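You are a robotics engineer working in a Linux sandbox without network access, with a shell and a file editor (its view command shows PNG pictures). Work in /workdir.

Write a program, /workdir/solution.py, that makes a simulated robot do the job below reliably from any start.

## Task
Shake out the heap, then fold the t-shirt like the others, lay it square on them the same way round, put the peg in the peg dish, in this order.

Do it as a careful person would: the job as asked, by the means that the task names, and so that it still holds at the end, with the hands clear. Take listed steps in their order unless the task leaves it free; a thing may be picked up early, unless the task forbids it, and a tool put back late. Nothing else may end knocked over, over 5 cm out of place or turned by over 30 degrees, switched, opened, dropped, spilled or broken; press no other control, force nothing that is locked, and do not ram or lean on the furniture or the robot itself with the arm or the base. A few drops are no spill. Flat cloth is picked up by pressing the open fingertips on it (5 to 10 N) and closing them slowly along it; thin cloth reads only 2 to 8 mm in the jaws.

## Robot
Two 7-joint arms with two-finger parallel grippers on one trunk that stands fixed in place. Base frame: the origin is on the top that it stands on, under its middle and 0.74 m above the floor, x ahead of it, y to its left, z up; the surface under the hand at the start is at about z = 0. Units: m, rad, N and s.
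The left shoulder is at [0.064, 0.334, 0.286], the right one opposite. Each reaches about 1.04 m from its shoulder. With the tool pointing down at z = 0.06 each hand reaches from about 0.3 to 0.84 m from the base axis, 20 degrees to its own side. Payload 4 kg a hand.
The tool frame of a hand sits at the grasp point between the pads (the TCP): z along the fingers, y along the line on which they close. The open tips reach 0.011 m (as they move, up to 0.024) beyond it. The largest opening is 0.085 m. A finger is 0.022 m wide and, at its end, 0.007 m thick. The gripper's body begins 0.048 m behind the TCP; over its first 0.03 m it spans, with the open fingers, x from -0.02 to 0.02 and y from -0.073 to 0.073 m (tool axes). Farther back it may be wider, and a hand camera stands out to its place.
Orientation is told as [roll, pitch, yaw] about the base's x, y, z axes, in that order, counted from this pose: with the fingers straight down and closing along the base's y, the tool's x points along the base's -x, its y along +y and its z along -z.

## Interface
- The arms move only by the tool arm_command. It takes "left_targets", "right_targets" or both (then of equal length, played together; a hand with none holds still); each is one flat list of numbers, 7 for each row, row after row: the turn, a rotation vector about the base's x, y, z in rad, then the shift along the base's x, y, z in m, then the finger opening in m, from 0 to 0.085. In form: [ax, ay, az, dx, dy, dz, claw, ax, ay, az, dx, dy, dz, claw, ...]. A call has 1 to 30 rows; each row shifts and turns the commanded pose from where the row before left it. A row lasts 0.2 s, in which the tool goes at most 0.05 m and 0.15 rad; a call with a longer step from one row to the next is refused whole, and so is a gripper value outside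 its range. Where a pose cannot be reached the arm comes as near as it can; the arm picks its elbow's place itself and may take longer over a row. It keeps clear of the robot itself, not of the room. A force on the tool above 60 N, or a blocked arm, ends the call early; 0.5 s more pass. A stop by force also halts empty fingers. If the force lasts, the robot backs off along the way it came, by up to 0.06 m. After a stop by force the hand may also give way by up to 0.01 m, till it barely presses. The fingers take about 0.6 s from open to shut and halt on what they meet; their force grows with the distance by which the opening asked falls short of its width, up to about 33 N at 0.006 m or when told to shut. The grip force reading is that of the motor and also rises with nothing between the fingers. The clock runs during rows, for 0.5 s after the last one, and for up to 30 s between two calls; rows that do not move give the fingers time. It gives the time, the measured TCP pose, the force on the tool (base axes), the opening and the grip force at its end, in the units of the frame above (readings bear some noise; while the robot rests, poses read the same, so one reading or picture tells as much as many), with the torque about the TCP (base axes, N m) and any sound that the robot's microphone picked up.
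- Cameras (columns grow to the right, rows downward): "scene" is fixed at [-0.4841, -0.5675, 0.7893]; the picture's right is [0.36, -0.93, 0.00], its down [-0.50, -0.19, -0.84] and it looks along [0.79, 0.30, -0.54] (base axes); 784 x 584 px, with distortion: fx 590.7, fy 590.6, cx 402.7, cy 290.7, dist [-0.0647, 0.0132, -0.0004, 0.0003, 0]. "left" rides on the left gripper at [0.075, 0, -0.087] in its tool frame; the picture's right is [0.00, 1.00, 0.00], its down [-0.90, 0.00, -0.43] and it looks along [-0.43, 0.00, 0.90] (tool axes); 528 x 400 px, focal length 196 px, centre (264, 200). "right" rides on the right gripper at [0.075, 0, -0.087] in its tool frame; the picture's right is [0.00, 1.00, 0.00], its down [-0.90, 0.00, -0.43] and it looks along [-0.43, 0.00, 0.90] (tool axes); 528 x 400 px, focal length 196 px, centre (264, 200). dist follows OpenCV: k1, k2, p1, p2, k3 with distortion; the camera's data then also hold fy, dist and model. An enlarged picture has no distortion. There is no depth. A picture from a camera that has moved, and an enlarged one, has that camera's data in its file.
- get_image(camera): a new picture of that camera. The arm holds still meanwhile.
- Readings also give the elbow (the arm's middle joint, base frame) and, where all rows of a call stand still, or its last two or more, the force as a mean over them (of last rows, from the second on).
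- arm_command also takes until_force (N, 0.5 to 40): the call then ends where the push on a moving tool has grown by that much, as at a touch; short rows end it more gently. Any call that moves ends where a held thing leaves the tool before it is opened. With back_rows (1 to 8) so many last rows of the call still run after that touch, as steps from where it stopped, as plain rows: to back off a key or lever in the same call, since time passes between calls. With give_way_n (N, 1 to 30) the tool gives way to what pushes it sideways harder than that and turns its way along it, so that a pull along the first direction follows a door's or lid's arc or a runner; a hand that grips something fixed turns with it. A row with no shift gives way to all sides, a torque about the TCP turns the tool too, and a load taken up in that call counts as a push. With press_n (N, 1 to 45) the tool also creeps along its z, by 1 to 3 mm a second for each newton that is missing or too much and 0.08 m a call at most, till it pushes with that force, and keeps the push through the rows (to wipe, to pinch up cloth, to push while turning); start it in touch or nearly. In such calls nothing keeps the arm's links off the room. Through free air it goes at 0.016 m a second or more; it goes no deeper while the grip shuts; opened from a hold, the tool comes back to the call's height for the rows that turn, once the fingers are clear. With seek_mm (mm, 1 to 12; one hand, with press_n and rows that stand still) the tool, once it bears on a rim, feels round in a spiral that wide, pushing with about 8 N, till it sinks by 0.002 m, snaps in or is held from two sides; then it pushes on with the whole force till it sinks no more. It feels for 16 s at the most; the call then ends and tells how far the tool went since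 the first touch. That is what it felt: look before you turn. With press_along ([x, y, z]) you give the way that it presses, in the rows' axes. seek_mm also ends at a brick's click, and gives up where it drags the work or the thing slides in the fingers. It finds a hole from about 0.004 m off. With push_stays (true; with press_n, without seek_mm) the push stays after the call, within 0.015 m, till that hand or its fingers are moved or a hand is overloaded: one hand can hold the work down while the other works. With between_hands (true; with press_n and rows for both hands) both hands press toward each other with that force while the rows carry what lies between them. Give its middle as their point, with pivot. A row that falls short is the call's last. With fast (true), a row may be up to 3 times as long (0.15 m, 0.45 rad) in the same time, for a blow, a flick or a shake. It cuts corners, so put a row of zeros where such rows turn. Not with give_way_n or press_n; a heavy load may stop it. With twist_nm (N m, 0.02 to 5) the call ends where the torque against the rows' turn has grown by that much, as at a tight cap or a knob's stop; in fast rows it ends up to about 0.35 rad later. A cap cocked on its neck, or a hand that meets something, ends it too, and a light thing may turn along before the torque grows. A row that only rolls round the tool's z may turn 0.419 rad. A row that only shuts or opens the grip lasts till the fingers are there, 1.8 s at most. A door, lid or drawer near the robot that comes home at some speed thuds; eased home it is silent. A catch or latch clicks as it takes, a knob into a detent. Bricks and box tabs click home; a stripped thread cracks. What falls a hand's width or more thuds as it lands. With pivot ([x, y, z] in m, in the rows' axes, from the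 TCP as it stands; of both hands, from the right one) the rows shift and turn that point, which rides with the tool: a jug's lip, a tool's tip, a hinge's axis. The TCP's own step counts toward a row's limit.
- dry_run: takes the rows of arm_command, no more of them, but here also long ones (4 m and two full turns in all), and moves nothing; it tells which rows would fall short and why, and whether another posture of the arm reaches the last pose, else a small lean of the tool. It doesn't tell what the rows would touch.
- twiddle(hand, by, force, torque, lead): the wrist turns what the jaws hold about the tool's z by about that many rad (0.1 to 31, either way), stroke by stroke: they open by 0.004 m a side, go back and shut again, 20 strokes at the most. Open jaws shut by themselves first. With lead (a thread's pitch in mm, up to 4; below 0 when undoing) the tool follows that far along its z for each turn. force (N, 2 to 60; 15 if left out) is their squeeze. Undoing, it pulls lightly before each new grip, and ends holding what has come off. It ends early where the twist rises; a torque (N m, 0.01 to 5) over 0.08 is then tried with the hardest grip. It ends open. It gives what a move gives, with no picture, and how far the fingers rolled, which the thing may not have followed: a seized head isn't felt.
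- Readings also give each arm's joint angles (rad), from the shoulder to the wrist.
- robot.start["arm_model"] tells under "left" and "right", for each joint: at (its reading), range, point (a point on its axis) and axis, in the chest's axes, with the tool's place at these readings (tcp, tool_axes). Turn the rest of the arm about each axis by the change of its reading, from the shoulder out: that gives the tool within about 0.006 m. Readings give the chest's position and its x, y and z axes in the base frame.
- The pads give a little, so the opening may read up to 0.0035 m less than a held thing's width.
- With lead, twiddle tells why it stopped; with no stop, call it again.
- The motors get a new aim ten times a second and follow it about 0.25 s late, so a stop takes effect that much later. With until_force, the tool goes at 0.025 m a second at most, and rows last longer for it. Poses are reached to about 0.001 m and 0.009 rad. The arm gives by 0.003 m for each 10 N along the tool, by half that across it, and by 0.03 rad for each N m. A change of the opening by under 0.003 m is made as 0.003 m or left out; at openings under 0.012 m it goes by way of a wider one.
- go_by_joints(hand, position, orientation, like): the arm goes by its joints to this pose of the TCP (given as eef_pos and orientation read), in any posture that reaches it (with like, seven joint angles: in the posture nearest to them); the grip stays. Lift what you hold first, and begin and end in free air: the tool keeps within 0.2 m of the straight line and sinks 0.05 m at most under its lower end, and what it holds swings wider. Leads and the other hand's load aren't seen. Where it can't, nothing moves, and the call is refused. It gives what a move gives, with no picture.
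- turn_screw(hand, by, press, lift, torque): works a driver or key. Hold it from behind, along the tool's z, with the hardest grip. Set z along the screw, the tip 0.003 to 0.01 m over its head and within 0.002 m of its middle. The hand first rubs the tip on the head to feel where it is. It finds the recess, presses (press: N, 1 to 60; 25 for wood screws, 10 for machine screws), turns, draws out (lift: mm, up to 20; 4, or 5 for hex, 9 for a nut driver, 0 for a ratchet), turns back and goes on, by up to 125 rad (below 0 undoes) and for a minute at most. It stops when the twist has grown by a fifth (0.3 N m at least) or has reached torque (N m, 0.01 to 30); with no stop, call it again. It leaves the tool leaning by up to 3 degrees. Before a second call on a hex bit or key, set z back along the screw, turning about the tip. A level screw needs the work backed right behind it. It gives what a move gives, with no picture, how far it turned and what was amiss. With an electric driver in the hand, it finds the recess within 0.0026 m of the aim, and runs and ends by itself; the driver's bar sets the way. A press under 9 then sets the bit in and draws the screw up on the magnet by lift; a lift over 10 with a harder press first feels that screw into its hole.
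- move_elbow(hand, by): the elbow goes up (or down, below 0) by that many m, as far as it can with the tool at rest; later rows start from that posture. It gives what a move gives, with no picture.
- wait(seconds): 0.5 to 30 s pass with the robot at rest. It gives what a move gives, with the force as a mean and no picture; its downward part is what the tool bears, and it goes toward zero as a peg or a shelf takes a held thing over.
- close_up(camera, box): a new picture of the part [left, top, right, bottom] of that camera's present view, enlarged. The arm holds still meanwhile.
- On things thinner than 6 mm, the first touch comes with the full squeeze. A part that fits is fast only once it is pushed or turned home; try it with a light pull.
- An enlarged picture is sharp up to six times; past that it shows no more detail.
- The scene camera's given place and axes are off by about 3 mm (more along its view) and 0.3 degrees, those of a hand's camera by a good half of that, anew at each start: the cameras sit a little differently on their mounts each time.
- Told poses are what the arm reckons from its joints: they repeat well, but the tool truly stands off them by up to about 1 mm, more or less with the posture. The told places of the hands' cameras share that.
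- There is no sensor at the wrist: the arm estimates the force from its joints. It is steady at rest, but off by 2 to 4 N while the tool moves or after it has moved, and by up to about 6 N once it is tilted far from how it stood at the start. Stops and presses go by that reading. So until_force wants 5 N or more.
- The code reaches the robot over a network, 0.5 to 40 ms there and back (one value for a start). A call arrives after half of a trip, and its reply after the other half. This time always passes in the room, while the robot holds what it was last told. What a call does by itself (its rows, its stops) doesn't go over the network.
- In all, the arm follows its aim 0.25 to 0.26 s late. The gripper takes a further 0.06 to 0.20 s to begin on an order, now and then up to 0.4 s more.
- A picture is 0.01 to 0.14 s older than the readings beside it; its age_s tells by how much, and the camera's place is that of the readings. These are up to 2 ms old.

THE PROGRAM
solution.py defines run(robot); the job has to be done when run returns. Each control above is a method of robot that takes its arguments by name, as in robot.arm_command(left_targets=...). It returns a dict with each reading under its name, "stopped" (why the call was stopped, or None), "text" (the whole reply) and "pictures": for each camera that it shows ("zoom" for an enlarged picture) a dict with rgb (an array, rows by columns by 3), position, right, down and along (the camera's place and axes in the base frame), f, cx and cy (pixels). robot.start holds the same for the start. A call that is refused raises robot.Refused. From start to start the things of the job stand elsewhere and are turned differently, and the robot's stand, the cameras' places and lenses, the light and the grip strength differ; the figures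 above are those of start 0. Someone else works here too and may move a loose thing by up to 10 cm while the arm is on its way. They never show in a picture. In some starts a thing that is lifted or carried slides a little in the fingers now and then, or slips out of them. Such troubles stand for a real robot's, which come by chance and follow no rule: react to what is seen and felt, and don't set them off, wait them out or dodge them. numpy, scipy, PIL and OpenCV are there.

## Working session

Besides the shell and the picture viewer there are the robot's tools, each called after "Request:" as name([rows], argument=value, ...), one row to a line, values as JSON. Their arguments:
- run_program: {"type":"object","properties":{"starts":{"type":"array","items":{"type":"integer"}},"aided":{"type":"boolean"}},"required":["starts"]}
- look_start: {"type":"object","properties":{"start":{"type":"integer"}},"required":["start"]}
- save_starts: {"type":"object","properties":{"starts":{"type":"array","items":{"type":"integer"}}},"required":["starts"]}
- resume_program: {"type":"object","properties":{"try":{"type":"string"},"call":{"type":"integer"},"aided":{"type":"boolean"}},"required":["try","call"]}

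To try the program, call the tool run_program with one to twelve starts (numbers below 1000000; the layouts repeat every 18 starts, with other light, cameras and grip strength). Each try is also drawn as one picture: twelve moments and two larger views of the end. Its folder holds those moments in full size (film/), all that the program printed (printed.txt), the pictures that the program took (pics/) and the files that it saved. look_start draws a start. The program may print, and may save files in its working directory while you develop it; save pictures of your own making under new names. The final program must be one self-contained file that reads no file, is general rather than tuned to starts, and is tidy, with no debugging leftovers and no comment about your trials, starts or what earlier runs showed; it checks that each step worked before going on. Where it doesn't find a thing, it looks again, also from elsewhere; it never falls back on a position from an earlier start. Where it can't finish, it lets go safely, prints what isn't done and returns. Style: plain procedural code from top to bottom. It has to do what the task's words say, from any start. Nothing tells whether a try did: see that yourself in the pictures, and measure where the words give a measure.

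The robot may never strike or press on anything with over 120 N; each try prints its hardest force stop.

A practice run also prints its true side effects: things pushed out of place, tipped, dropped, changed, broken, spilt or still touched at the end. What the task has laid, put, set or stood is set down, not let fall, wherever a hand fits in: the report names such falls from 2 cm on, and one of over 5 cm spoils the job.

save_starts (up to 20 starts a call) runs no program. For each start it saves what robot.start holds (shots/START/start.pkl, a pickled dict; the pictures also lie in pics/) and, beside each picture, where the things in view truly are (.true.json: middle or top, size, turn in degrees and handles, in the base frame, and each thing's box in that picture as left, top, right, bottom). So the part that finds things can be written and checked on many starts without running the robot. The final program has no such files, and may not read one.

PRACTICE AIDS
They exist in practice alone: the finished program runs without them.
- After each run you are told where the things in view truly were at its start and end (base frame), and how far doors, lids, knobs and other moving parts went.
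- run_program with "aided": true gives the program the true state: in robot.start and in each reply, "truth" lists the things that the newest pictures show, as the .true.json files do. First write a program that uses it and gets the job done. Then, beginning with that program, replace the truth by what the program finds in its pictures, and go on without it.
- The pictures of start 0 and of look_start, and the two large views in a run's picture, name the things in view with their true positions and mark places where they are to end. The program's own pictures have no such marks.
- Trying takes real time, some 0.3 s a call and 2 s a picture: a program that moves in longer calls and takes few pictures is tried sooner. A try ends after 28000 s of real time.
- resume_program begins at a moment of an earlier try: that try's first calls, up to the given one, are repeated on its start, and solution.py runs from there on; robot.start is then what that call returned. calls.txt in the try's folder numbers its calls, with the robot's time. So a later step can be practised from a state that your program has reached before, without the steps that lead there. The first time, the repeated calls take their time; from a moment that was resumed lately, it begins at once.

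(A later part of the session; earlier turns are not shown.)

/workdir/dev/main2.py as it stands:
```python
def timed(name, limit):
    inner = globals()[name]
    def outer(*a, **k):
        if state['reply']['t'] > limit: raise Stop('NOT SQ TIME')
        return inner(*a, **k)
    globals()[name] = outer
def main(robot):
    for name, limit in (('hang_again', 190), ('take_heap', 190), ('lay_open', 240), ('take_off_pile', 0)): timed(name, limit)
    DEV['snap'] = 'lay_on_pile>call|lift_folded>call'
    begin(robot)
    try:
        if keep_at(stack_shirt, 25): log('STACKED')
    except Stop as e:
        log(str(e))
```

```bash
cd /workdir && cp -r src src_v7 && wc -l src/*.py dev/hook.py dev/main2.py dev/x3.py && cat src/a_motion.py
```

```text
  296 src/a_motion.py
  334 src/b_vision.py
  228 src/c_unfold.py
  101 src/d_fold.py
  217 src/f_job.py
   47 dev/hook.py
   14 dev/main2.py
   58 dev/x3.py
 1295 total
import cv2
import numpy as np
from scipy.ndimage import gaussian_filter1d, maximum_filter1d
from scipy.optimize import least_squares
from scipy.spatial.transform import Rotation

HANDS = ('left', 'right')
OTHER = {'left': 'right', 'right': 'left'}
SHOULDER = {'left': np.array([0.06, 0.33, 0.286]), 'right': np.array([0.06, -0.33, 0.286])}
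LINKS = (0, 0, 0.4208, 0, 0.3143, 0, 0.3095)
JOINT_LIMITS = np.array([3.05, 2.2, 3.05, 2.53, 3.05, 2.04, 3.05])
ARM_RADII = np.array([0.06, 0.065, 0.07, 0.07, 0.07, 0.06] + [0.047] * 7 + [0.03, 0.02, 0.02, 0.012])
POSTS = np.concatenate([np.linspace([0, 0, 0.03], [-0.19, 0, 0.95], 10)]
                       + [np.linspace(top * [1, 1, 0.1], top, 4) for top in SHOULDER.values()])
OPEN = 0.085

# How firmly a waypoint keeps its lean along and across the jaws' travel, and its yaw.
LOOSE, STEADY, PINCH, AIMED, FIXED = (0.1, 0.1, 0.15), (0.5, 0.25, 2), (8, 0.4, 8), (3, 3, 3), (30, 30, 30)

state = {}


class Setback(Exception):
    """A step did not work out; the job goes on from a fresh look."""


# ---------------------------------------------------------------- arms
# A pose is [x, y, z, lean x, lean y, yaw, opening]: the hand is yawed, then its tip is leaned toward (lean x, lean y).

def unit(vector):
    return np.asarray(vector, float) / np.linalg.norm(vector)


def across(vector):
    return np.array([-vector[1], vector[0]])


def heading(vector):
    return np.arctan2(vector[1], vector[0])


def turn_of(poses):
    poses = np.reshape(poses, (-1, 7))
    lean = np.c_[poses[:, 4], -poses[:, 3], 0 * poses[:, 3]]
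    return Rotation.from_rotvec(lean) * Rotation.from_rotvec(poses[:, 5:6] * [0, 0, 1])


def take_reading(reply):
    state['reply'] = reply
    for hand in HANDS:
        turn = Rotation.from_euler('xyz', reply[hand + '_orientation'])
        tip = turn.apply([0, 0, -1])
        lean = tip[:2] / np.sinc(np.arccos(np.clip(-tip[2], -1, 1)) / np.pi)
        yaw = (Rotation.from_rotvec([lean[1], -lean[0], 0]).inv() * turn).as_rotvec()[2]
        yaw += 2 * np.pi * np.round((state[hand][5] - yaw) / (2 * np.pi))
        state[hand] = np.r_[reply[hand + '_eef_pos'], lean, yaw, state[hand][6]]


def arm_frames(hand, joints):
    """Joint points, joint axes, tool point and tool axes for a batch of joint angles."""
    side = 1 if hand == 'left' else -1
    x, y, z = np.eye(3)[:, None] + np.zeros((len(joints), 3))
    point = SHOULDER[hand] + 0 * x
    signs = np.array([-side, 1, side, 1, side, 1, side])
    cos, sin = np.cos(joints * signs).T[..., None], np.sin(joints * signs).T[..., None]
    points, axes = [], []
    for i in range(7):
        points.append(point)
        if i % 2:
            axes.append(y)
            x, z = cos[i] * x - sin[i] * z, cos[i] * z + sin[i] * x
        else:
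            axes.append(signs[i] * z)
            x, y = cos[i] * x + sin[i] * y, cos[i] * y - sin[i] * x
            point = point + LINKS[i] * z
    return np.stack(points, 1), np.stack(axes, 1), point, np.stack([-x, -y, z], 2)


def arm_spheres(hand, joints, opening):
    points, _, tcp, tool = arm_frames(hand, joints)
    shoulder, elbow, wrist = points[:, 1], points[:, 3], points[:, 5]
    spheres = [shoulder + (elbow - shoulder) * k for k in (0.3, 0.48, 0.6, 0.72, 0.85, 1)]
    spheres += [elbow + (wrist - elbow) * k for k in (0.25, 0.5, 0.75, 1)]
    spheres += [tcp + tool @ np.array(k) for k in ([0, 0, -0.24], [0, 0, -0.17], [0, 0, -0.1], [0.08, 0, -0.1])]
    spheres += [tcp - 0.055 * tool[..., 2] + k * (0.025 + 0.35 * opening[:, None]) * tool[..., 1] for k in (-1, 1)]
    return np.stack(spheres + [tcp], 1)


def follow(hand, paths):
    """Joint angles with which the arm follows each of a batch of pose paths, moving its joints least."""
    goals = turn_of(paths).as_matrix().reshape(paths.shape[:2] + (3, 3)) * [-1, 1, -1]
    joints = np.tile(state['reply'][hand + '_joint angles'], (len(paths), 1))
    offset = arm_frames(hand, joints[:1])[2] - state[hand][:3]
    course = []
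    for k in list(range(paths.shape[1])) + [-1]:
        points, axes, tcp, tool = arm_frames(hand, joints)
        spin = goals[:, k] @ tool.transpose(0, 2, 1)
        spin = spin[:, [2, 0, 1], [1, 2, 0]] - spin[:, [1, 2, 0], [2, 0, 1]]
        error = np.concatenate([paths[:, k, :3] + offset - tcp, 0.15 * spin], 1)
        jacobian = np.concatenate([np.cross(axes, tcp[:, None] - points), 0.3 * axes], 2)
        normal = jacobian.transpose(0, 2, 1) @ jacobian + 3e-4 * np.eye(6)
        joints = joints + (jacobian @ np.linalg.solve(normal, error[..., None]))[..., 0]
        course.append(joints)
    return np.stack(course[:-2] + course[-1:], 1)


def room_clearance(spheres):
    """Gap between each sphere of an arm and the shelf, the neighbouring bench, the walls and the table."""
    wall, edge = state['corner']
    gaps = [wall + np.interp(spheres[..., 2], [0.05, 0.4], [0.012, -0.02]) - spheres[..., 0],
            spheres[..., 1] - edge + 1.36, spheres[..., 2] + 0.03]
    for low, high in (([wall - 0.365, edge - 0.255, 0.36], [2, 2, 0.38]), ([wall - 0.35, edge - 0.24, 0.38], [2, 2, 0.47]),
                      ([wall - 0.15, edge - 0.24, 0.27], [2, 2, 0.36]), ([wall - 0.5, edge + 0.02, 0], [2, 2, 0.2])):
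        outside = np.maximum(low - spheres, spheres - high)
        gaps.append(np.linalg.norm(np.maximum(outside, 0), axis=-1) + np.minimum(outside.max(-1), 0))
    return np.min(gaps, 0) - ARM_RADII


def nearest(spheres, others):
    squares = np.square(others).sum(-1)[:, None] - 2 * spheres @ others.transpose(0, 2, 1)
    return np.sqrt(squares.min(-1) + np.square(spheres).sum(-1) + 1e-9)


def wrists_of(hand, poses):
    """Where the wrist stands from its shoulder."""
    return poses[..., :3] + LINKS[6] * turn_of(poses).apply([0, 0, 1]).reshape(poses.shape[:-1] + (3,)) - SHOULDER[hand]


def strain(hand, paths, others):
    """Residuals that grow where paths come near limits, singular postures, the room or the other arm."""
    joints = follow(hand, paths)
    count, steps = joints.shape[:2]
    spheres = arm_spheres(hand, joints.reshape(-1, 7), paths[..., 6].ravel()).reshape(count, steps, -1, 3)
    wrist = wrists_of(hand, paths)
    span = np.linalg.norm(wrist, axis=-1)
    arm_gap = nearest(spheres, others) - ARM_RADII
    post_gap = (nearest(spheres, POSTS[None]) - ARM_RADII)[..., 4:]
    excess = [40 * (span - 0.715), 40 * (0.27 - span), 4 * (np.abs(joints) - JOINT_LIMITS + 0.15),
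              1.0 * (0.45 - joints[..., 5]), 3 * (0.18 - np.linalg.norm(wrist[..., :2], axis=-1)),
              2 * (np.linalg.norm(paths[..., 3:5], axis=-1) - 1.6), 30 * (0.035 - room_clearance(spheres)),
              30 * (0.09 - arm_gap), 30 * (0.095 - post_gap)]
    motion = np.diff(joints, axis=1, prepend=np.tile(state['reply'][hand + '_joint angles'], (count, 1, 1)))
    outward = wrist[:, -1, :2] / np.linalg.norm(wrist[:, -1, :2], axis=1, keepdims=True)
    elbow = spheres[:, -1, 5, :2] - SHOULDER[hand][:2]
    posture = [2.5 * (outward[:, 0] * elbow[:, 1] - outward[:, 1] * elbow[:, 0] - state['elbow'][hand])]
    parts = [np.maximum(part, 0) for part in excess] + [0.8 * motion] + posture
    return np.concatenate([part.reshape(count, -1) for part in parts], 1), spheres


def plan(hand, knots, firmness, samples, others):
    """Choose lean and yaw at the knots, as near the wanted ones as the arm and the room allow."""
    places = np.concatenate([k + np.arange(1, n + 1) / n for k, n in enumerate(samples)])
    blend = np.maximum(1 - np.abs(places[:, None] - np.arange(len(knots))), 0)
    cos, sin = np.cos(knots[1:, 5]), np.sin(knots[1:, 5])

    def changed(changes):
        trial = np.tile(knots, (len(changes), 1, 1))
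        trial[:, 1:, 3:6] += changes.reshape(len(changes), -1, 3)
        return trial

    def residuals(changes):
        x, y, yaw = changes.reshape(len(changes), -1, 3).transpose(2, 0, 1)
        wanted = np.stack([cos * y - sin * x, cos * x + sin * y, yaw], -1) * firmness
        return np.c_[strain(hand, blend @ changed(changes), others)[0], wanted.reshape(len(changes), -1)]

    def slopes(change):
        values = residuals(change + np.r_[np.zeros((1, len(change))), 0.01 * np.eye(len(change))])
        return (values[1:] - values[0]).T / 0.01

    share = np.where(firmness[:, 1] < 1, np.clip(0.35 + 1.3 * (knots[1:, 2] - 0.3), 0.35, 1), 0)
    leans = [(0, 0, 0)] + [(r * np.cos(a), r * np.sin(a), 0) for r in (0.7, 1.3) for a in np.arange(10) * np.pi / 5]
    outward = (knots[1:, :3] - SHOULDER[hand]) * [1, 1, 0]
    reaching = np.arange(0, 1.5, 0.05)[:, None, None] * outward / np.linalg.norm(outward, axis=1, keepdims=True)
    spans = np.linalg.norm(wrists_of(hand, changed(reaching)[:, 1:]), axis=-1)
    reaching = reaching[np.argmin(np.maximum(spans, 0.7), axis=0), np.arange(len(outward))]
    guesses = np.array([(np.outer(share, lean) + reaching).ravel() for lean in leans])
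    guess = guesses[np.argmin(np.square(residuals(guesses)).sum(1))]
    best = least_squares(lambda change: residuals(change[None])[0], guess, slopes, max_nfev=14, ftol=0.01).x
    knots = changed(best[None])[0]
    return knots, strain(hand, (blend @ knots)[None], others)[1][0]


def to(point=None, z=None, yaw=None, lean=(0, 0), grip=None, firm=LOOSE):
    """A waypoint; what is left out stays as it was at the waypoint before."""
    pose = np.full(7, np.nan)
    if point is not None:
        pose[:len(point)] = point
    for index, value in ((2, z), (slice(3, 5), lean), (5, yaw), (6, grip)):
        if value is not None:
            pose[index] = value
    return pose, firm


def route(left=None, right=None, speed=0.5):
    """Poses, one for each row, that lead the hands through their waypoints together."""
    wishes = {hand: points for hand, points in (('right', right), ('left', left)) if points}
    knots = {}
    for hand, points in wishes.items():
        knots[hand] = [state[hand]]
        for pose, _ in points:
            knots[hand].append(np.where(np.isnan(pose), knots[hand][-1], pose))
        knots[hand] = np.array(knots[hand])

    def longest(columns):
        return np.max([np.linalg.norm(np.diff(k[:, columns], axis=0), axis=1) for k in knots.values()], 0)

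    samples = np.ceil(np.maximum(longest(slice(0, 3)) / 0.06, longest(slice(5, 6)) / 0.3) + 1.01).astype(int)
    bodies = {hand: arm_spheres(hand, np.array([state['reply'][hand + '_joint angles']]), state[hand][6:])
              for hand in HANDS}
    order = list(wishes)
    if len(order) == 2:
        bodies['left'] = bodies['left'] * 0 + SHOULDER['left']
        order.append('right')
    wanted = dict(knots)
    for step, hand in enumerate(order):
        if step == 2 and (nearest(bodies['left'], bodies['right']) - ARM_RADII).min() > 0.085:
            break
        firmness = np.array([firm for _, firm in wishes[hand]], float)
        knots[hand], bodies[hand] = plan(hand, wanted[hand], firmness, samples, bodies[OTHER[hand]])
    for hand in wishes:
        if room_clearance(bodies[hand]).min() < min(0.003, room_clearance(bodies[hand][0]).min() - 0.003):
            raise Setback(f'the {hand} arm has no clear way')
    gaps = np.linalg.norm(bodies['left'][:, :, None] - bodies['right'][:, None], axis=-1) - ARM_RADII - ARM_RADII[:, None]
    if gaps.min() < min(0.005, gaps[0].min() - 0.003):
        raise Setback('the arms would meet')
    counts = np.maximum(longest(slice(0, 3)) / (0.2 * np.array(speed)), longest(slice(3, 6)) / 0.3)
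    counts = np.maximum(np.ceil(counts - 0.05), 1).astype(int)
    return {hand: np.concatenate([np.linspace(k[i], k[i + 1], n + 1)[1:] for i, n in enumerate(counts)])
            for hand, k in knots.items()}


def extend(paths, shifts, grips=None):
    """Append rows that shift all the hands alike and may change their opening."""
    longer = {}
    for hand, path in paths.items():
        rows = np.tile(path[-1], (len(shifts), 1))
        rows[:, :3] += np.cumsum(shifts, axis=0)
        if grips is not None:
            rows[:, 6] = grips
        longer[hand] = np.r_[path, rows]
    return longer


def staying(*hands):
    return {hand: state[hand][None] for hand in hands}


def play(paths):
    """Run the poses on the robot; a call that ends early is a setback."""
    length = len(next(iter(paths.values())))
    for first in range(0, length, 30):
        targets, goals = {}, {}
        for hand, path in paths.items():
            poses = np.r_[[path[first - 1] if first else state[hand]], path[first:first + 30]]
            turns = (turn_of(poses[1:]) * turn_of(poses[:-1]).inv()).as_rotvec()
            targets[hand + '_targets'] = np.c_[turns, np.diff(poses[:, :3], axis=0), poses[1:, 6]].ravel().tolist()
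            goals[hand] = poses[-1]
        reply = state['robot'].arm_command(fast=True, **targets)
        state.update(goals)
        take_reading(reply)
        if reply['stopped']:
            raise Setback(reply['stopped'])
        if any(np.linalg.norm(state[hand][:3] - goal[:3]) > 0.025 for hand, goal in goals.items()):
            raise Setback('a hand fell short')


def move(left=None, right=None, speed=0.5):
    play(route(left, right, speed))


def take_posture(hand, waypoint, like):
    """Go to a waypoint by the joints, so that the elbow ends on a chosen side."""
    pose = waypoint[0]
    state[hand][5] = pose[5]
    angles = turn_of(pose)[0].as_euler('xyz').tolist()
    take_reading(state['robot'].go_by_joints(hand=hand, position=pose[:3].tolist(), orientation=angles, like=like))


def holds(hand):
    return state[hand][6] == 0 and state['reply'][hand + '_grip_width'] > 0.0007


def check_holds(*hands):
    for hand in hands:
        if not holds(hand):
            raise Setback(f'the {hand} hand has no cloth')


def jaw_yaw(hand, point, direction, wanted=None):
    """The yaw that makes the jaws travel along a direction and keeps the wrist far from its stops."""
    if wanted is None:
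        wanted = heading(np.asarray(point)[:2] - SHOULDER[hand][:2]) + np.pi - 0.5 * (hand == 'left')
    yaw = heading(direction) + np.pi / 2
    return yaw + np.pi * np.round((wanted - yaw) / np.pi)
```

```bash
cd /workdir && cat src/d_fold.py
```

```text
# ---------------------------------------------------------------- folding and stacking

FOLD_SPAN = 0.63
GRIP_DOWN, GRIP_SPAN, CARRY_SPAN = 0.085, 0.22, 0.208
CARRY_YAW = {'left': 0, 'right': np.pi}


def sweep_off(**ways):
    """Open the jaws a little and sweep the pinched tufts flat before leaving them."""
    shifts = {hand: np.c_[np.outer([0.01, 0.04, 0.04], way), [0.003, 0.017, 0.05]] for hand, way in ways.items()}
    paths = route(speed=[0.018, 0.085, 0.17], **{
        hand: [to(state[hand][:3] + shift, lean=None, firm=(2, 1, 4)) for shift in shifts[hand]] for hand in ways})
    for path in paths.values():
        path[:, 6] = 0.03
    play(paths)


def fold_sides(shoulder, hem):
    """Hang the shirt from one fold line and lay it down in a zigzag, so that both sides go under it."""
    state['layings'] = 1
    pinch_pair(shoulder, hem, 0.05)
    width, depth = 2 * FOLDED_HALF, FOLDED_HALF + SLEEVE_REACH
    far, y = min(state['corner'][0] - 0.085, 0.6), shelf_edge() - 0.025
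    start = far - (depth - width)
    stations = [(start - 0.08, y - 0.025, 0.35), (start - 0.04, y - 0.01, depth + 0.08)]
    play(shaken(carry(FOLD_SPAN, stations, 0.35), 0))
    check_holds(*HANDS)
    stations = [(start - 0.03, y - 0.01, depth + 0.03), (start + 0.065, y - 0.005, depth - 0.065),
                (far - 0.02, y, width + 0.02), (far - 0.02, y, width - 0.01)]
    play(carry(FOLD_SPAN, stations, 0.25, raised=(0.02, 0)))
    stations = [(far - 0.15, y, 0.19), (far - 0.23, y + 0.01, 0.09), (far - width + 0.005, y + 0.02, 0.032)]
    play(carry(FOLD_SPAN, stations, 0.25))
    check_holds(*HANDS)
    sweep_off(left=[-1, 0], right=[-1, 0])


def fold_in_half(axis, length, border):
    """Lift the band by the line of its last fold and carry that over the hem, which rolls the lower half under."""
    line = length / 2 + 0.016
    sides = dict(zip(HANDS, edges_at(axis, border, line) + [INSET, -INSET]))
    pinch({hand: (on_table(axis, [line, sides[hand]]), heading(axis[1]) + 1.5 * np.pi) for hand in HANDS}, 0.05)
    stations = [(0.26, 0.14), (0.05, 0.205), (0.05, 0.206), (0.26, 0.22), (0.43, 0.175), (0.56, 0.085), (0.64, 0.04)]
    move(speed=0.3, **{hand: [to(on_table(axis, [down, sides[hand]]), z=z, firm=(0.6, 1, 4)) for down, z in stations]
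                       for hand in HANDS})
    check_holds(*HANDS)
    sweep_off(left=axis[1], right=axis[1])


def by_fingertips(paths):
    """Shift poses so that the pinched cloth, not the TCP, follows them where the hands lean."""
    return {hand: path + np.c_[turn_of(path).apply([0, 0, 0.024]) - [0, 0, 0.024], np.zeros((len(path), 4))]
            for hand, path in paths.items()}


def abreast(stations, speed, leans, firm=(1, 1, 2)):
    """Poses that take the line between the hands through stations: its middle and the way that it faces."""
    return by_fingertips(route(speed=speed, **{
        hand: [to([x - side * np.sin(angle), y + side * np.cos(angle), z],
                  yaw=angle + CARRY_YAW[hand], lean=lean, firm=firm) for x, y, z, angle in stations]
        for hand, side, lean in zip(HANDS, (CARRY_SPAN / 2, -CARRY_SPAN / 2), leans)}))


def lift_folded(axis):
    """Take the folded shirt by its shoulders and the hem under them, and turn it to face the robot.

    The jaws close across the shirt: the ridges that they raise keep the collar from drooping."""
    facing = heading(-axis[1])
    spots = {hand: (on_table(axis, [GRIP_DOWN, side * GRIP_SPAN / 2]), facing + CARRY_YAW[hand])
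             for hand, side in zip(HANDS, (-1, 1))}
    state['elbow']['right'] = -0.2
    take_posture('right', to(spots['right'][0] - [0.06, 0.03], z=0.28, yaw=spots['right'][1]), [-0.6, 1.1, -1.5, 1.5, 1.1, 1.3, 0.2])
    pinch(spots, 0.055, 0.002, leans={'left': (0.06, -0.3), 'right': (0, 0)})
    x, y = on_table(axis, [GRIP_DOWN, 0])
    stations = [(x, y - 0.04, 0.16, facing), (x - 0.01, y - 0.12, 0.3, 1.2), (0.42, y - 0.2, 0.38, 0.6)]
    play(abreast(stations, 0.3, [(0.3, -0.2), (0.1, 0)]))
    check_holds(*HANDS)


def lay_on_pile(pile, front):
    """Swing the hanging shirt back over the pile, let it down there and draw it forward to its place."""
    facing = heading(-pile[1])
    rear = min(pile[0][0] - np.interp(on_table(pile, [0.2, 0])[1], [-0.655, -0.57], [0.02, 0.14]), 0.25)

    def stations(places):
        return [(*on_table(pile, [down, 0]), z, facing) for down, z in places]

    leans = [(-0.3, -0.9), (0, -0.1)]
    play(abreast([(0.36, pile[0][1] + 0.14, 0.38, 0)] + stations([(rear - 0.18, 0.38), (rear, 0.38)]), 0.3, leans))
    check_holds(*HANDS)
    places = [(rear - 0.16, 0.38), (rear - 0.16, 0.38), (rear, 0.38), (rear - 0.005, 0.32), (rear - 0.04, 0.22), (rear - 0.08, 0.15)]
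    play(abreast(stations(places), [0.4, 1, 0.4, 1, 1, 1], [state[hand][3:5] for hand in HANDS], (0.5, 1, 2)))
    play(abreast(stations([(front + GRIP_DOWN, PILE_TOP + 0.042)]), 0.15, [(-0.2, -0.4), (0, 0)]))
    sweep_off(left=-across(pile[1]), right=across(pile[1]))


def drag_on_pile(point, shift):
    """Pinch the edge of the shirt that lies on the pile and draw the shirt along by it."""
    way = unit(shift)
    pinch({'right': (point, jaw_yaw('right', point, way, 2.2))}, 0.05, PILE_TOP + 0.002)
    move(right=[to(z=state['right'][2] + 0.008, lean=None, firm=PINCH), to(point + shift, lean=None, firm=(2, 1, 4))], speed=0.1)
    sweep_off(right=way)
```

```bash
cd /workdir && cat src/f_job.py
```

```text
# ---------------------------------------------------------------- the job

FLAW, PEG_GRIP = 0.035, 0.028


def look():
    """A picture of the shirt on the table and the shirt's patch in its plan."""
    picture = overview()
    cloth = points_of(shirt_mask(picture))
    if len(cloth) < 1000:
        take_off_pile()
        raise Setback('the shirt was not on the table')
    picture = enlarge('right', picture, cloth)
    return picture, shirt_mask(picture)


def open_diagonal(picture, mask, border, collar, corner):
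    """Open a shirt that lies folded from shoulder to hem, as a book is opened: by the flap on top."""
    cloth = points_of(mask)
    far_end = end_of(cloth, unit([1, 1]))
    flap = find_flap(picture, mask, border[corner], far_end)
    near = cloth[np.linalg.norm(cloth - border[corner], axis=1) < 0.06]
    tip = end_of(near, unit(collar[1] - across(collar[1])), 0.035)
    if flap is None:
        return lay_open(along_shoulder(border, collar, -1, 0.175), tip, 0.595, 0.085)
    if on_shirt(collar, flap)[1] > -0.25:
        return lay_open(along_shoulder(border, collar, -1, 0.093), tip, FOLD_SPAN)
    hem = bare_hem(border, collar, corner, flap)
    if hem is None:
        return hang_again('left', along_shoulder(border, collar, -1, 0.16))
    log('SEE flap span', np.linalg.norm(far_end - hem))
    return lay_open(far_end, hem, np.linalg.norm(far_end - hem) + 0.005, 0.04)


def advance():
    """Look at the shirt and do the next thing that it needs. Once it is folded, returns its axis, length and logo."""
    picture, mask = look()
    border, cloth = outline_of(mask), points_of(mask)
    collar = (find_collar(border) or find_half_collar(border, state['layings'] > 0)) if state['setbacks'] < 3 else None
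    log('SEE area', round(len(cloth) * CELL ** 2, 3), 'collar', collar)
    if collar and collar[1][1] < -0.35:
        logo = find_logo(picture, 0.022, mask)
        axis, length, flaw = folded_shape(border, collar)
        log('SEE logo', logo is not None and on_shirt(axis, logo), 'shape', axis, length, flaw)
        if flaw < 0.08:
            log('SEE band', [edges_at(axis, border, a * length) for a in (0.12, 0.3, 0.5, 0.7, 0.88)], on_shirt(axis, collar[0]))
        if logo is not None and flaw < FLAW and abs(length - FOLDED_LENGTH) < FLAW:
            return axis, length, on_shirt(axis, logo)
        if logo is not None and flaw < FLAW and abs(length - SHIRT_LENGTH) < FLAW:
            return fold_in_half(axis, length, border)
        corner = find_hem_corner(border, collar)
        if corner is not None and collar[1][0] > 0.4 and border[corner, 0] > cloth[:, 0].max() - 0.12:
            return open_diagonal(picture, mask, border, collar, corner)
        if corner is not None:
            folded_under = on_shirt(collar, border)[:, 1].min() > -0.2
            shoulder = along_shoulder(border, collar, -1, 0.06 if folded_under else SHOULDER_LINE)
            hem = None if folded_under else square_hem(border, collar, corner)
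            log('SEE corner', on_shirt(collar, border[corner]), 'shoulder', shoulder, 'hem', hem, 'neck', shows_neckline(picture, collar))
            if hem is not None and (logo is not None or shows_neckline(picture, collar)):
                return fold_sides(shoulder, hem)
            if state['layings'] < 5:
                return lay_open(shoulder, inside(border, corner + (15 if folded_under else 40)) if hem is None else hem, FOLD_SPAN)
    if collar and len(cloth) * CELL ** 2 > 0.17:
        return hang_again('left', min((along_shoulder(border, collar, side, 0.16) for side in (1, -1)), key=lambda spot: spot[0]))
    corners = [spot for spot in loose_corners(border, cloth) if not on_tray(*spot, 0.05)]
    if len(cloth) * CELL ** 2 < 0.06 or not corners:
        take_heap()
        return draw_out('right', 0.58)
    spot = corners[state['setbacks'] % len(corners)]
    return hang_again('left' if spot[1] > work_middle() + 0.2 else 'right', spot)


def put_down():
    """Lay whatever the hands still hold on the table and open them."""
    holding = [hand for hand in HANDS if holds(hand) and state[hand][2] > 0.11]
    try:
        if len(holding) == 2 and state['left'][1] > state['right'][1] + 0.4:
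            span = np.linalg.norm(state['left'][:2] - state['right'][:2])
            y = work_middle() + min(span / 2, 0.28)
            play(carry(span, [(0.3, y, 0.45), (0.5, y, 0.05)], 0.35))
        elif holding:
            hand, free = holding[-1], OTHER[holding[-1]]
            points = [to(z=0.45, lean=None), to([0.33, work_middle()], z=0.55), to([0.48, work_middle()], z=0.04, firm=STEADY)]
            if len(holding) == 2:
                let_go(free)
            move(**{hand: points, free: [rising(free), parked(free), parked(free)]})
    finally:
        let_go(*(hand for hand in HANDS if state[hand][6] < 0.03))


def view_tray(ahead=0.0):
    """Look down on the tray, or on what stands ahead of it, with the right hand's camera."""
    wall, edge = state['corner']
    view = to([wall - 0.62 + ahead, edge - 1.08, 0.42], yaw=np.pi, lean=(0.1, 0), grip=OPEN, firm=AIMED)
    move(left=[rising('left'), parked('left')], right=[rising('right'), view], speed=0.7)
    return photograph('right')


def square_on_pile(pile, pile_length, length, logo):
    """Draw the shirt to its place if it has landed a little off; tells whether it lies square on the pile."""
    front = (pile_length - length) / 2
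    for attempt in range(3):
        picture = view_tray()
        mask = stack_mask(picture, PILE_TOP + 0.01)
        seen = find_logo(picture, PILE_TOP + 0.022, mask)
        enlarge('right', picture, points_of(mask))
        if seen is None:
            return False
        off = on_shirt(pile, seen) - logo - [front, 0]
        down, sideways = on_shirt(pile, outline_of(mask)).T
        beyond = max(np.abs(sideways).max() - PILE_HALF, down.max() - pile_length, -down.min())
        log('SEE placed', off, 'extent', np.array([down.min(), down.max() - pile_length, sideways.min(), sideways.max()]))
        if np.abs(off).max() < 0.02:
            return beyond < 0.025
        if np.abs(off).max() > 0.08:
            return False
        if abs(off[0]) > abs(off[1]):
            spot = off + [front + (length - 0.015 if off[0] < 0 else 0.04), 0]
        else:
            spot = off + [pile_length / 2, (0.02 - FOLDED_HALF) * np.sign(off[1])]
        log('SEE drag', spot, -off)
        drag_on_pile(on_table(pile, spot), on_table(pile, -off) - pile[0])
    return False


def take_off_pile():
    """Bring a shirt that lies badly on the pile back to the table."""
    cloth = points_of(stack_mask(view_tray(), PILE_TOP))
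    if len(cloth) < 1000:
        raise Setback('the pile is not in sight')
    pinch({'right': (cloth.mean(0), 2.2)}, 0.07, PILE_TOP)
    move(right=[to(z=0.3), to(cloth.mean(0) + [0.1, 0], z=0.65)], speed=0.3)
    put_down()


def stack_shirt():
    """One step toward the folded shirt on the pile; tells whether it is there."""
    if not advance():
        return False
    pile, pile_length = find_pile(view_tray())
    log('PILE', pile, pile_length)
    folded = advance()
    if not folded:
        return False
    lift_folded(folded[0])
    lay_on_pile(pile, (pile_length - folded[1]) / 2)
    if square_on_pile(pile, pile_length, *folded[1:]):
        return True
    log('NOT SQUARE')
    take_off_pile()


def put_peg_away():
    """Take the peg across its width and set it down along the middle of the dish; tells whether it lies there."""
    peg, dish = find_peg_and_dish(view_tray(0.26))
    if peg is None or dish is None:
        raise Setback('the peg or its dish is not in sight')
    if lies_in(peg, dish):
        return True
    yaw = jaw_yaw('right', peg[0], across(peg[1]))
    for attempt in range(4):
        move(right=[to(peg[0], z=0.12, yaw=yaw, grip=0.05, firm=AIMED)])
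        aimed, (peg, _) = peg[0], find_peg_and_dish(photograph('right'))
        if peg is None:
            raise Setback('the peg is not in sight')
        yaw = jaw_yaw('right', peg[0], across(peg[1]), yaw)
        if np.linalg.norm(peg[0] - aimed) < 0.02:
            break
    paths = route(right=[to(peg[0], z=0.07, yaw=yaw, firm=FIXED), to(z=PEG_GRIP, firm=FIXED)], speed=[0.3, 0.15])
    play(extend(paths, np.zeros((5, 3)), [0.05, 0.02, 0, 0, 0]))
    yaw = jaw_yaw('right', dish[0], across(dish[1]))
    move(right=[to(z=0.12, firm=AIMED), to(dish[0], yaw=yaw, firm=AIMED)], speed=0.3)
    log('SEE peg', peg, 'dish', dish, state['reply']['right_grip_width'])
    if state['reply']['right_grip_width'] < 0.007:
        raise Setback('the peg is not in the jaws')
    dish = find_peg_and_dish(photograph('right'))[1] or dish
    paths = route(right=[to(dish[0], z=0.07, firm=FIXED), to(z=PEG_GRIP + 0.005, firm=FIXED)], speed=[0.3, 0.1])
    play(extend(paths, np.outer([0, 0, 0, 0, 0.03, 0.05], [0, 0, 1]), [0, 0.03, 0.03, 0.03, 0.03, 0.03]))


def survey():
    """Find the corner of the room, from which the shelf and the walls are reckoned, and the pile on its tray."""
    corner = find_room_corner(state['robot'].start['pictures']['left'])
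    yaw = np.pi / 2 + 0.4 * (state['setbacks'] % 3)
    move(left=[to([0.36, 0.0, 0.36], yaw=yaw, firm=AIMED)], right=[to([0.36, -0.5, 0.36], yaw=2.2, firm=STEADY)], speed=0.7)
    if corner is None:
        corner = find_room_corner(photograph('left'))
    if corner is None:
        raise Setback('the corner of the room is not in sight')
    state['corner'] = corner
    return find_pile(view_tray(0.08 * (state['setbacks'] % 3)))


def keep_at(step, tries):
    """Repeat a step till it reports success, letting go after each setback."""
    state['setbacks'] = 0
    for attempt in range(tries):
        try:
            if state['setbacks']:
                put_down()
            if step():
                return True
            state['setbacks'] = 0
        except (Setback, state['robot'].Refused) as trouble:
            print('SETBACK', trouble)
            state['setbacks'] += 1
    return False


def begin(robot):
    state.update(robot=robot, corner=np.array([0.63, 0.42]), elbow={'left': -0.06, 'right': 0}, layings=0)
    for hand in HANDS:
        state[hand] = np.array([0, 0, 0, 0, 0, 1.0, OPEN])
    take_reading(robot.start)
    return keep_at(survey, 4)
```

```bash
cd /workdir && cat src/c_unfold.py
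```

```text
# ---------------------------------------------------------------- handling cloth

def shelf_edge():
    return state['corner'][1] - 0.255


def work_middle():
    """The y of the middle of the free table between the shelf and the tray."""
    return state['corner'][1] - 0.58


def parked(hand):
    if hand == 'left':
        return to([0.19, min(shelf_edge() - 0.11, 0.12), 0.38], yaw=2.0, lean=(-0.25, 0.2), grip=OPEN, firm=STEADY)
    return to([0.3, -0.6, 0.4], yaw=2.4, grip=OPEN, firm=STEADY)


def settle_left_elbow():
    """Swing the elbow of the parked left arm back to the side away from the shelf, if it has drifted."""
    least = 1.35 if state['corner'][0] < 0.71 else 0.3
    if not least < state['reply']['left_joint angles'][0] < 2.15:
        take_posture('left', parked('left'), [1.74, 0.26, 0.97, 1.49, -0.24, 1.83, 0.36])


def on_tray(x, y, margin=0.0):
    return (x < state['tray'][0] + margin) & (y < state['tray'][1] + margin)


def beside_shelf(point):
    """Where a hand can come down or go up on its way to or from a point of the table."""
    return [point[0], min(point[1], shelf_edge() - 0.1)]


def shirt_mask(picture, z=0.005):
    wall, edge = state['corner']
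    rgb = plan_view(picture, z)
    cloth = colour_mask(rgb, 'blue') | grown(colour_mask(rgb, 'yellow'), 1) & (PLAN_Y > state['tray'][1])
    return largest_blob(cloth & ~on_tray(PLAN_X - 0.02, PLAN_Y) & (PLAN_Y < edge) & (PLAN_X > wall - 0.8))


def rising(hand):
    """A waypoint clear of the table, of the shelf and of the foot of the other arm."""
    x, y, z = state[hand][:3]
    if hand == 'left' and y < SHOULDER['right'][1] + 0.1 and x < 0.24:
        return to([0.34, y], z=max(z, 0.2), lean=None)
    return to(beside_shelf([x, y]), z=max(z, 0.16), lean=None)


def overview():
    """Look down on the free table with the right hand's camera."""
    view = to([0.33, work_middle(), 0.5], yaw=np.pi, lean=(0.14, 0), grip=OPEN, firm=AIMED)
    state['elbow']['right'] = 0
    move(left=[rising('left'), parked('left')], right=[rising('right'), view], speed=0.7)
    settle_left_elbow()
    if abs(state['reply']['right_joint angles'][0] - 0.3) > 1.3:
        take_posture('right', view, [0.65, 0.05, 0, 1.25, 0, 1.8, -0.62])
    return photograph('right')


def tip_reach(opening):
    """How far the fingertips stand beyond the TCP."""
    return 0.0571 * np.sqrt(1 - ((opening / 2 - 0.005) / 0.0571) ** 2) - 0.0328


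def pinch(spots, opening=0.06, floor=0.0, leans=None):
    """Press the open fingertips on flat cloth and close them slowly along it. spots: hand -> (point, yaw)."""
    points = {}
    for hand, (point, yaw) in spots.items():
        tips = point + np.outer([-1, 1], [-np.sin(yaw), np.cos(yaw)]) * opening / 2
        if floor < PILE_TOP and on_tray(*tips.T, 0.015).any():
            raise Setback('the spot to pinch lies too near the tray')
        lean, firmness = (leans[hand], AIMED) if leans else ((0, 0), STEADY)
        points[hand] = [to(beside_shelf(point), z=floor + 0.15, yaw=yaw, lean=lean, grip=opening, firm=firmness),
                        to(point, z=floor + 0.06, lean=lean, firm=PINCH), to(z=floor + 0.035, lean=lean, firm=PINCH)]
    paths = extend(route(speed=[0.7, 0.4, 0.15], **points), np.zeros((3, 3)))
    for path in paths.values():
        lean = np.linalg.norm(path[-1, 3:5])
        path[-3:, 2] = floor + tip_reach(opening) * np.cos(lean) + 0.011 * np.sin(lean) + np.array([0.004, 0, 0])
    play(paths)
    grips = np.r_[np.arange(opening - 0.012, 0.011, -0.012), 0, 0, 0, 0]
    rises = np.diff(tip_reach(np.r_[opening, opening, grips[:-1]]))
    rises[-4:] = [0.0006, -0.0012, 0.0012, 0.0012]
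    paths = extend(staying(*spots), np.outer(rises, [0, 0, 1]), grips)
    try:
        play(paths)
    except Setback:  # the robot may take the easing of the fingertips for a lost grip
        reached = max(state['reply'][hand + '_grip_width'] for hand in spots)
        play({hand: path[path[:, 6] < reached] for hand, path in paths.items()})
    check_holds(*spots)


def let_go(*hands):
    if not hands:
        return
    paths = extend(staying(*hands), np.outer([0.001, 0.001, 0.001], [0, 0, 1]), 0.05)
    for hand, path in paths.items():
        back = turn_of(path[-1]).apply([0, 0, 0.025])[0]
        paths[hand] = extend({hand: path}, [back, back])[hand]
    play(paths)


def shaken(paths, times=2):
    return extend(paths, np.outer([0, -0.09] + [0.09, -0.09] * times + [0.05, 0.04, 0], [0, 0, 1]))


def take_heap():
    """Take the crumpled shirt by its top with the right hand."""
    for height in (0.095, 0.05, 0):
        cloth = points_of(shirt_mask(overview(), 0.05))
        if len(cloth) < 1000:
            raise Setback('the shirt is not in sight')
        point = cloth[np.argmin(np.linalg.norm(cloth - cloth.mean(0), axis=1))]
        yaw = jaw_yaw('right', point, across(point - SHOULDER['right'][:2]))
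        if height == 0:
            return pinch({'right': (point, yaw)})
        paths = route(right=[to(point, z=0.2, yaw=yaw, firm=STEADY), to(z=height, firm=PINCH)], speed=[0.7, 0.3])
        play(extend(paths, np.outer([0, 0.001, 0.001, 0.001, 0.001], [0, 0, 1]), [OPEN, 0, 0, 0, 0]))
        if holds('right'):
            return


def take_lowest_tip(hand, longest):
    """Shake the shirt from one hand, trail its lowest end on the table and pinch that with the other hand.

    Returns the length of the cloth between the two grips."""
    free, side, middle = OTHER[hand], 1 if hand == 'left' else -1, work_middle()
    start = np.array([0.47, middle - 0.13 * side])
    end = np.array([0.27, middle + 0.22]) if hand == 'left' else np.array([0.36, middle - 0.27])
    way = unit(end - start)
    yaw = heading(start - SHOULDER[hand][:2]) + np.pi
    halfway = (np.array(beside_shelf(state[hand])) + start) / 2
    waypoints = {hand: [rising(hand), to(halfway, z=0.45, yaw=yaw), to(start, z=longest + 0.1)],
                 free: [rising(free), parked(free), parked(free)]}
    paths = route(speed=0.55, **waypoints)
    shake = shaken({hand: paths[hand]})[hand]
    play({hand: shake, free: extend(paths, np.zeros((len(shake) - len(paths[free]), 3)))[free]})
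    check_holds(hand)
    if free == 'left':
        settle_left_elbow()
    low = longest - np.linalg.norm(end - start)
    view = start + 0.05 * way + 0.1 * unit(SHOULDER[free][:2] - start)
    outward = unit(view - SHOULDER[free][:2])
    view = to(view, z=0.36, yaw=heading(outward) + np.pi, lean=0.3 * outward, firm=STEADY)
    waypoints = {hand: [to(z=longest), to((start + end) / 2, z=(longest + low) / 2), to(end, z=low, firm=(1, 1, 2))],
                 free: [parked(free), parked(free), view]}
    move(speed=[0.25, 0.35, 0.35], **waypoints)
    while True:
        cloth = points_of(shirt_mask(photograph(free)))
        behind = (end - cloth) @ way
        if len(cloth) > 200 and behind.max() > 0.13:
            break
        if state[hand][2] < 0.1:
            raise Setback('no end of the shirt trails on the table')
        end = end + 0.06 * way
        move(speed=0.3, **{hand: [to(end, z=max(state[hand][2] - 0.17, 0.06), lean=None, firm=STEADY)]})
    tip = end_of(cloth, -way)
    length = 0.73 * state[hand][2] + np.linalg.norm(tip - end)
    pinch({free: (tip, jaw_yaw(free, tip, across(way)))})
    return length


def carry(span, stations, speed, raised=(0, 0)):
    """Poses that take the edge held between the hands, kept along y, through stations of the left hand.

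    Off the table, each hand may be raised by its own amount."""
    turned = state['right'][5] + np.pi / 2 - heading(state['left'] - state['right'])
    yaws = {'left': np.pi / 2, 'right': np.pi / 2 if turned < np.pi + 0.4 else 1.5 * np.pi}
    waypoints = {}
    for hand, offset, extra in zip(HANDS, (0, span), raised):
        waypoints[hand] = []
        for x, y, z in stations:
            z += extra * (z > 0.035)
            x = max(x, np.interp(z, [0.4, 0.6], [0.18, 0.33])) if hand == 'right' else x
            waypoints[hand].append(to([x, y - offset, z], yaw=yaws[hand], firm=LOOSE if z > 0.1 else STEADY))
        if state['left'][2] < 0.1:
            waypoints[hand].insert(0, rising(hand))
    return route(speed=speed, **waypoints)


def lay_out(span, depth, spare=0.0):
    """Shake the shirt stretched between the hands and draw it out over the table, away from the robot.

    A spare width of cloth next to the hands is folded back on top; what still does not fit is tucked under in front."""
    far = min(state['corner'][0] - 0.08, 0.61)
    near = max(far + spare - depth - 0.02, 0.14)
    tucked = max(depth + near - far - spare, 0)
    high = shelf_edge() - 0.03
    low = max(work_middle() - (0.28 if span < 0.65 else 0.31) + span, high)
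    hanging = [(0.26, high - 0.04, depth * 0.7 + 0.1), (near + tucked + 0.01, high, depth + 0.1)]
    play(shaken(carry(span, hanging, 0.45), 2 if spare else 1))
    check_holds(*HANDS)
    top = near + depth - tucked
    stations = [(near + tucked, high, depth + 0.01), (near, high, depth - tucked), (top - 0.25, high, 0.25),
                (far - 0.02, (2 * low + high) / 3, 0.04 + spare), (far - spare, low, 0.03)]
    play(carry(span, stations, 0.3))
    check_holds(*HANDS)
    let_go(*HANDS)


def draw_out(hand, longest):
    """Change hands to the lowest tip till the grips lie far apart, then lay the shirt out between them."""
    state['layings'] = 0
    for attempt in range(4):
        length = take_lowest_tip(hand, longest)
        if longest > 0.7 and length > 0.57:
            break
        let_go(hand)
        hand, longest = OTHER[hand], 0.78
    log('SEE length', length)
    lay_out(min(length + 0.01, 0.77), 0.45)


def pinch_pair(left, right, opening=0.06):
    """Pinch a spot with each hand, the jaws travelling across the line between them."""
    pinch({'left': (left, jaw_yaw('left', left, across(left - right), np.pi / 2)),
           'right': (right, jaw_yaw('right', right, across(left - right)))}, opening)


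def lay_open(shoulder, hem, span, beyond=0.0):
    """Lift the shirt by a line along one side, so far beyond the fold line, and lay it out again, which turns it over."""
    state['layings'] += 1
    pinch_pair(shoulder, hem)
    lay_out(span, FOLDED_HALF + beyond + SLEEVE_REACH, beyond)


def hang_again(hand, spot):
    pinch({hand: (spot, jaw_yaw(hand, spot, across(spot - SHOULDER[hand][:2])))})
    draw_out(hand, 0.78)
```

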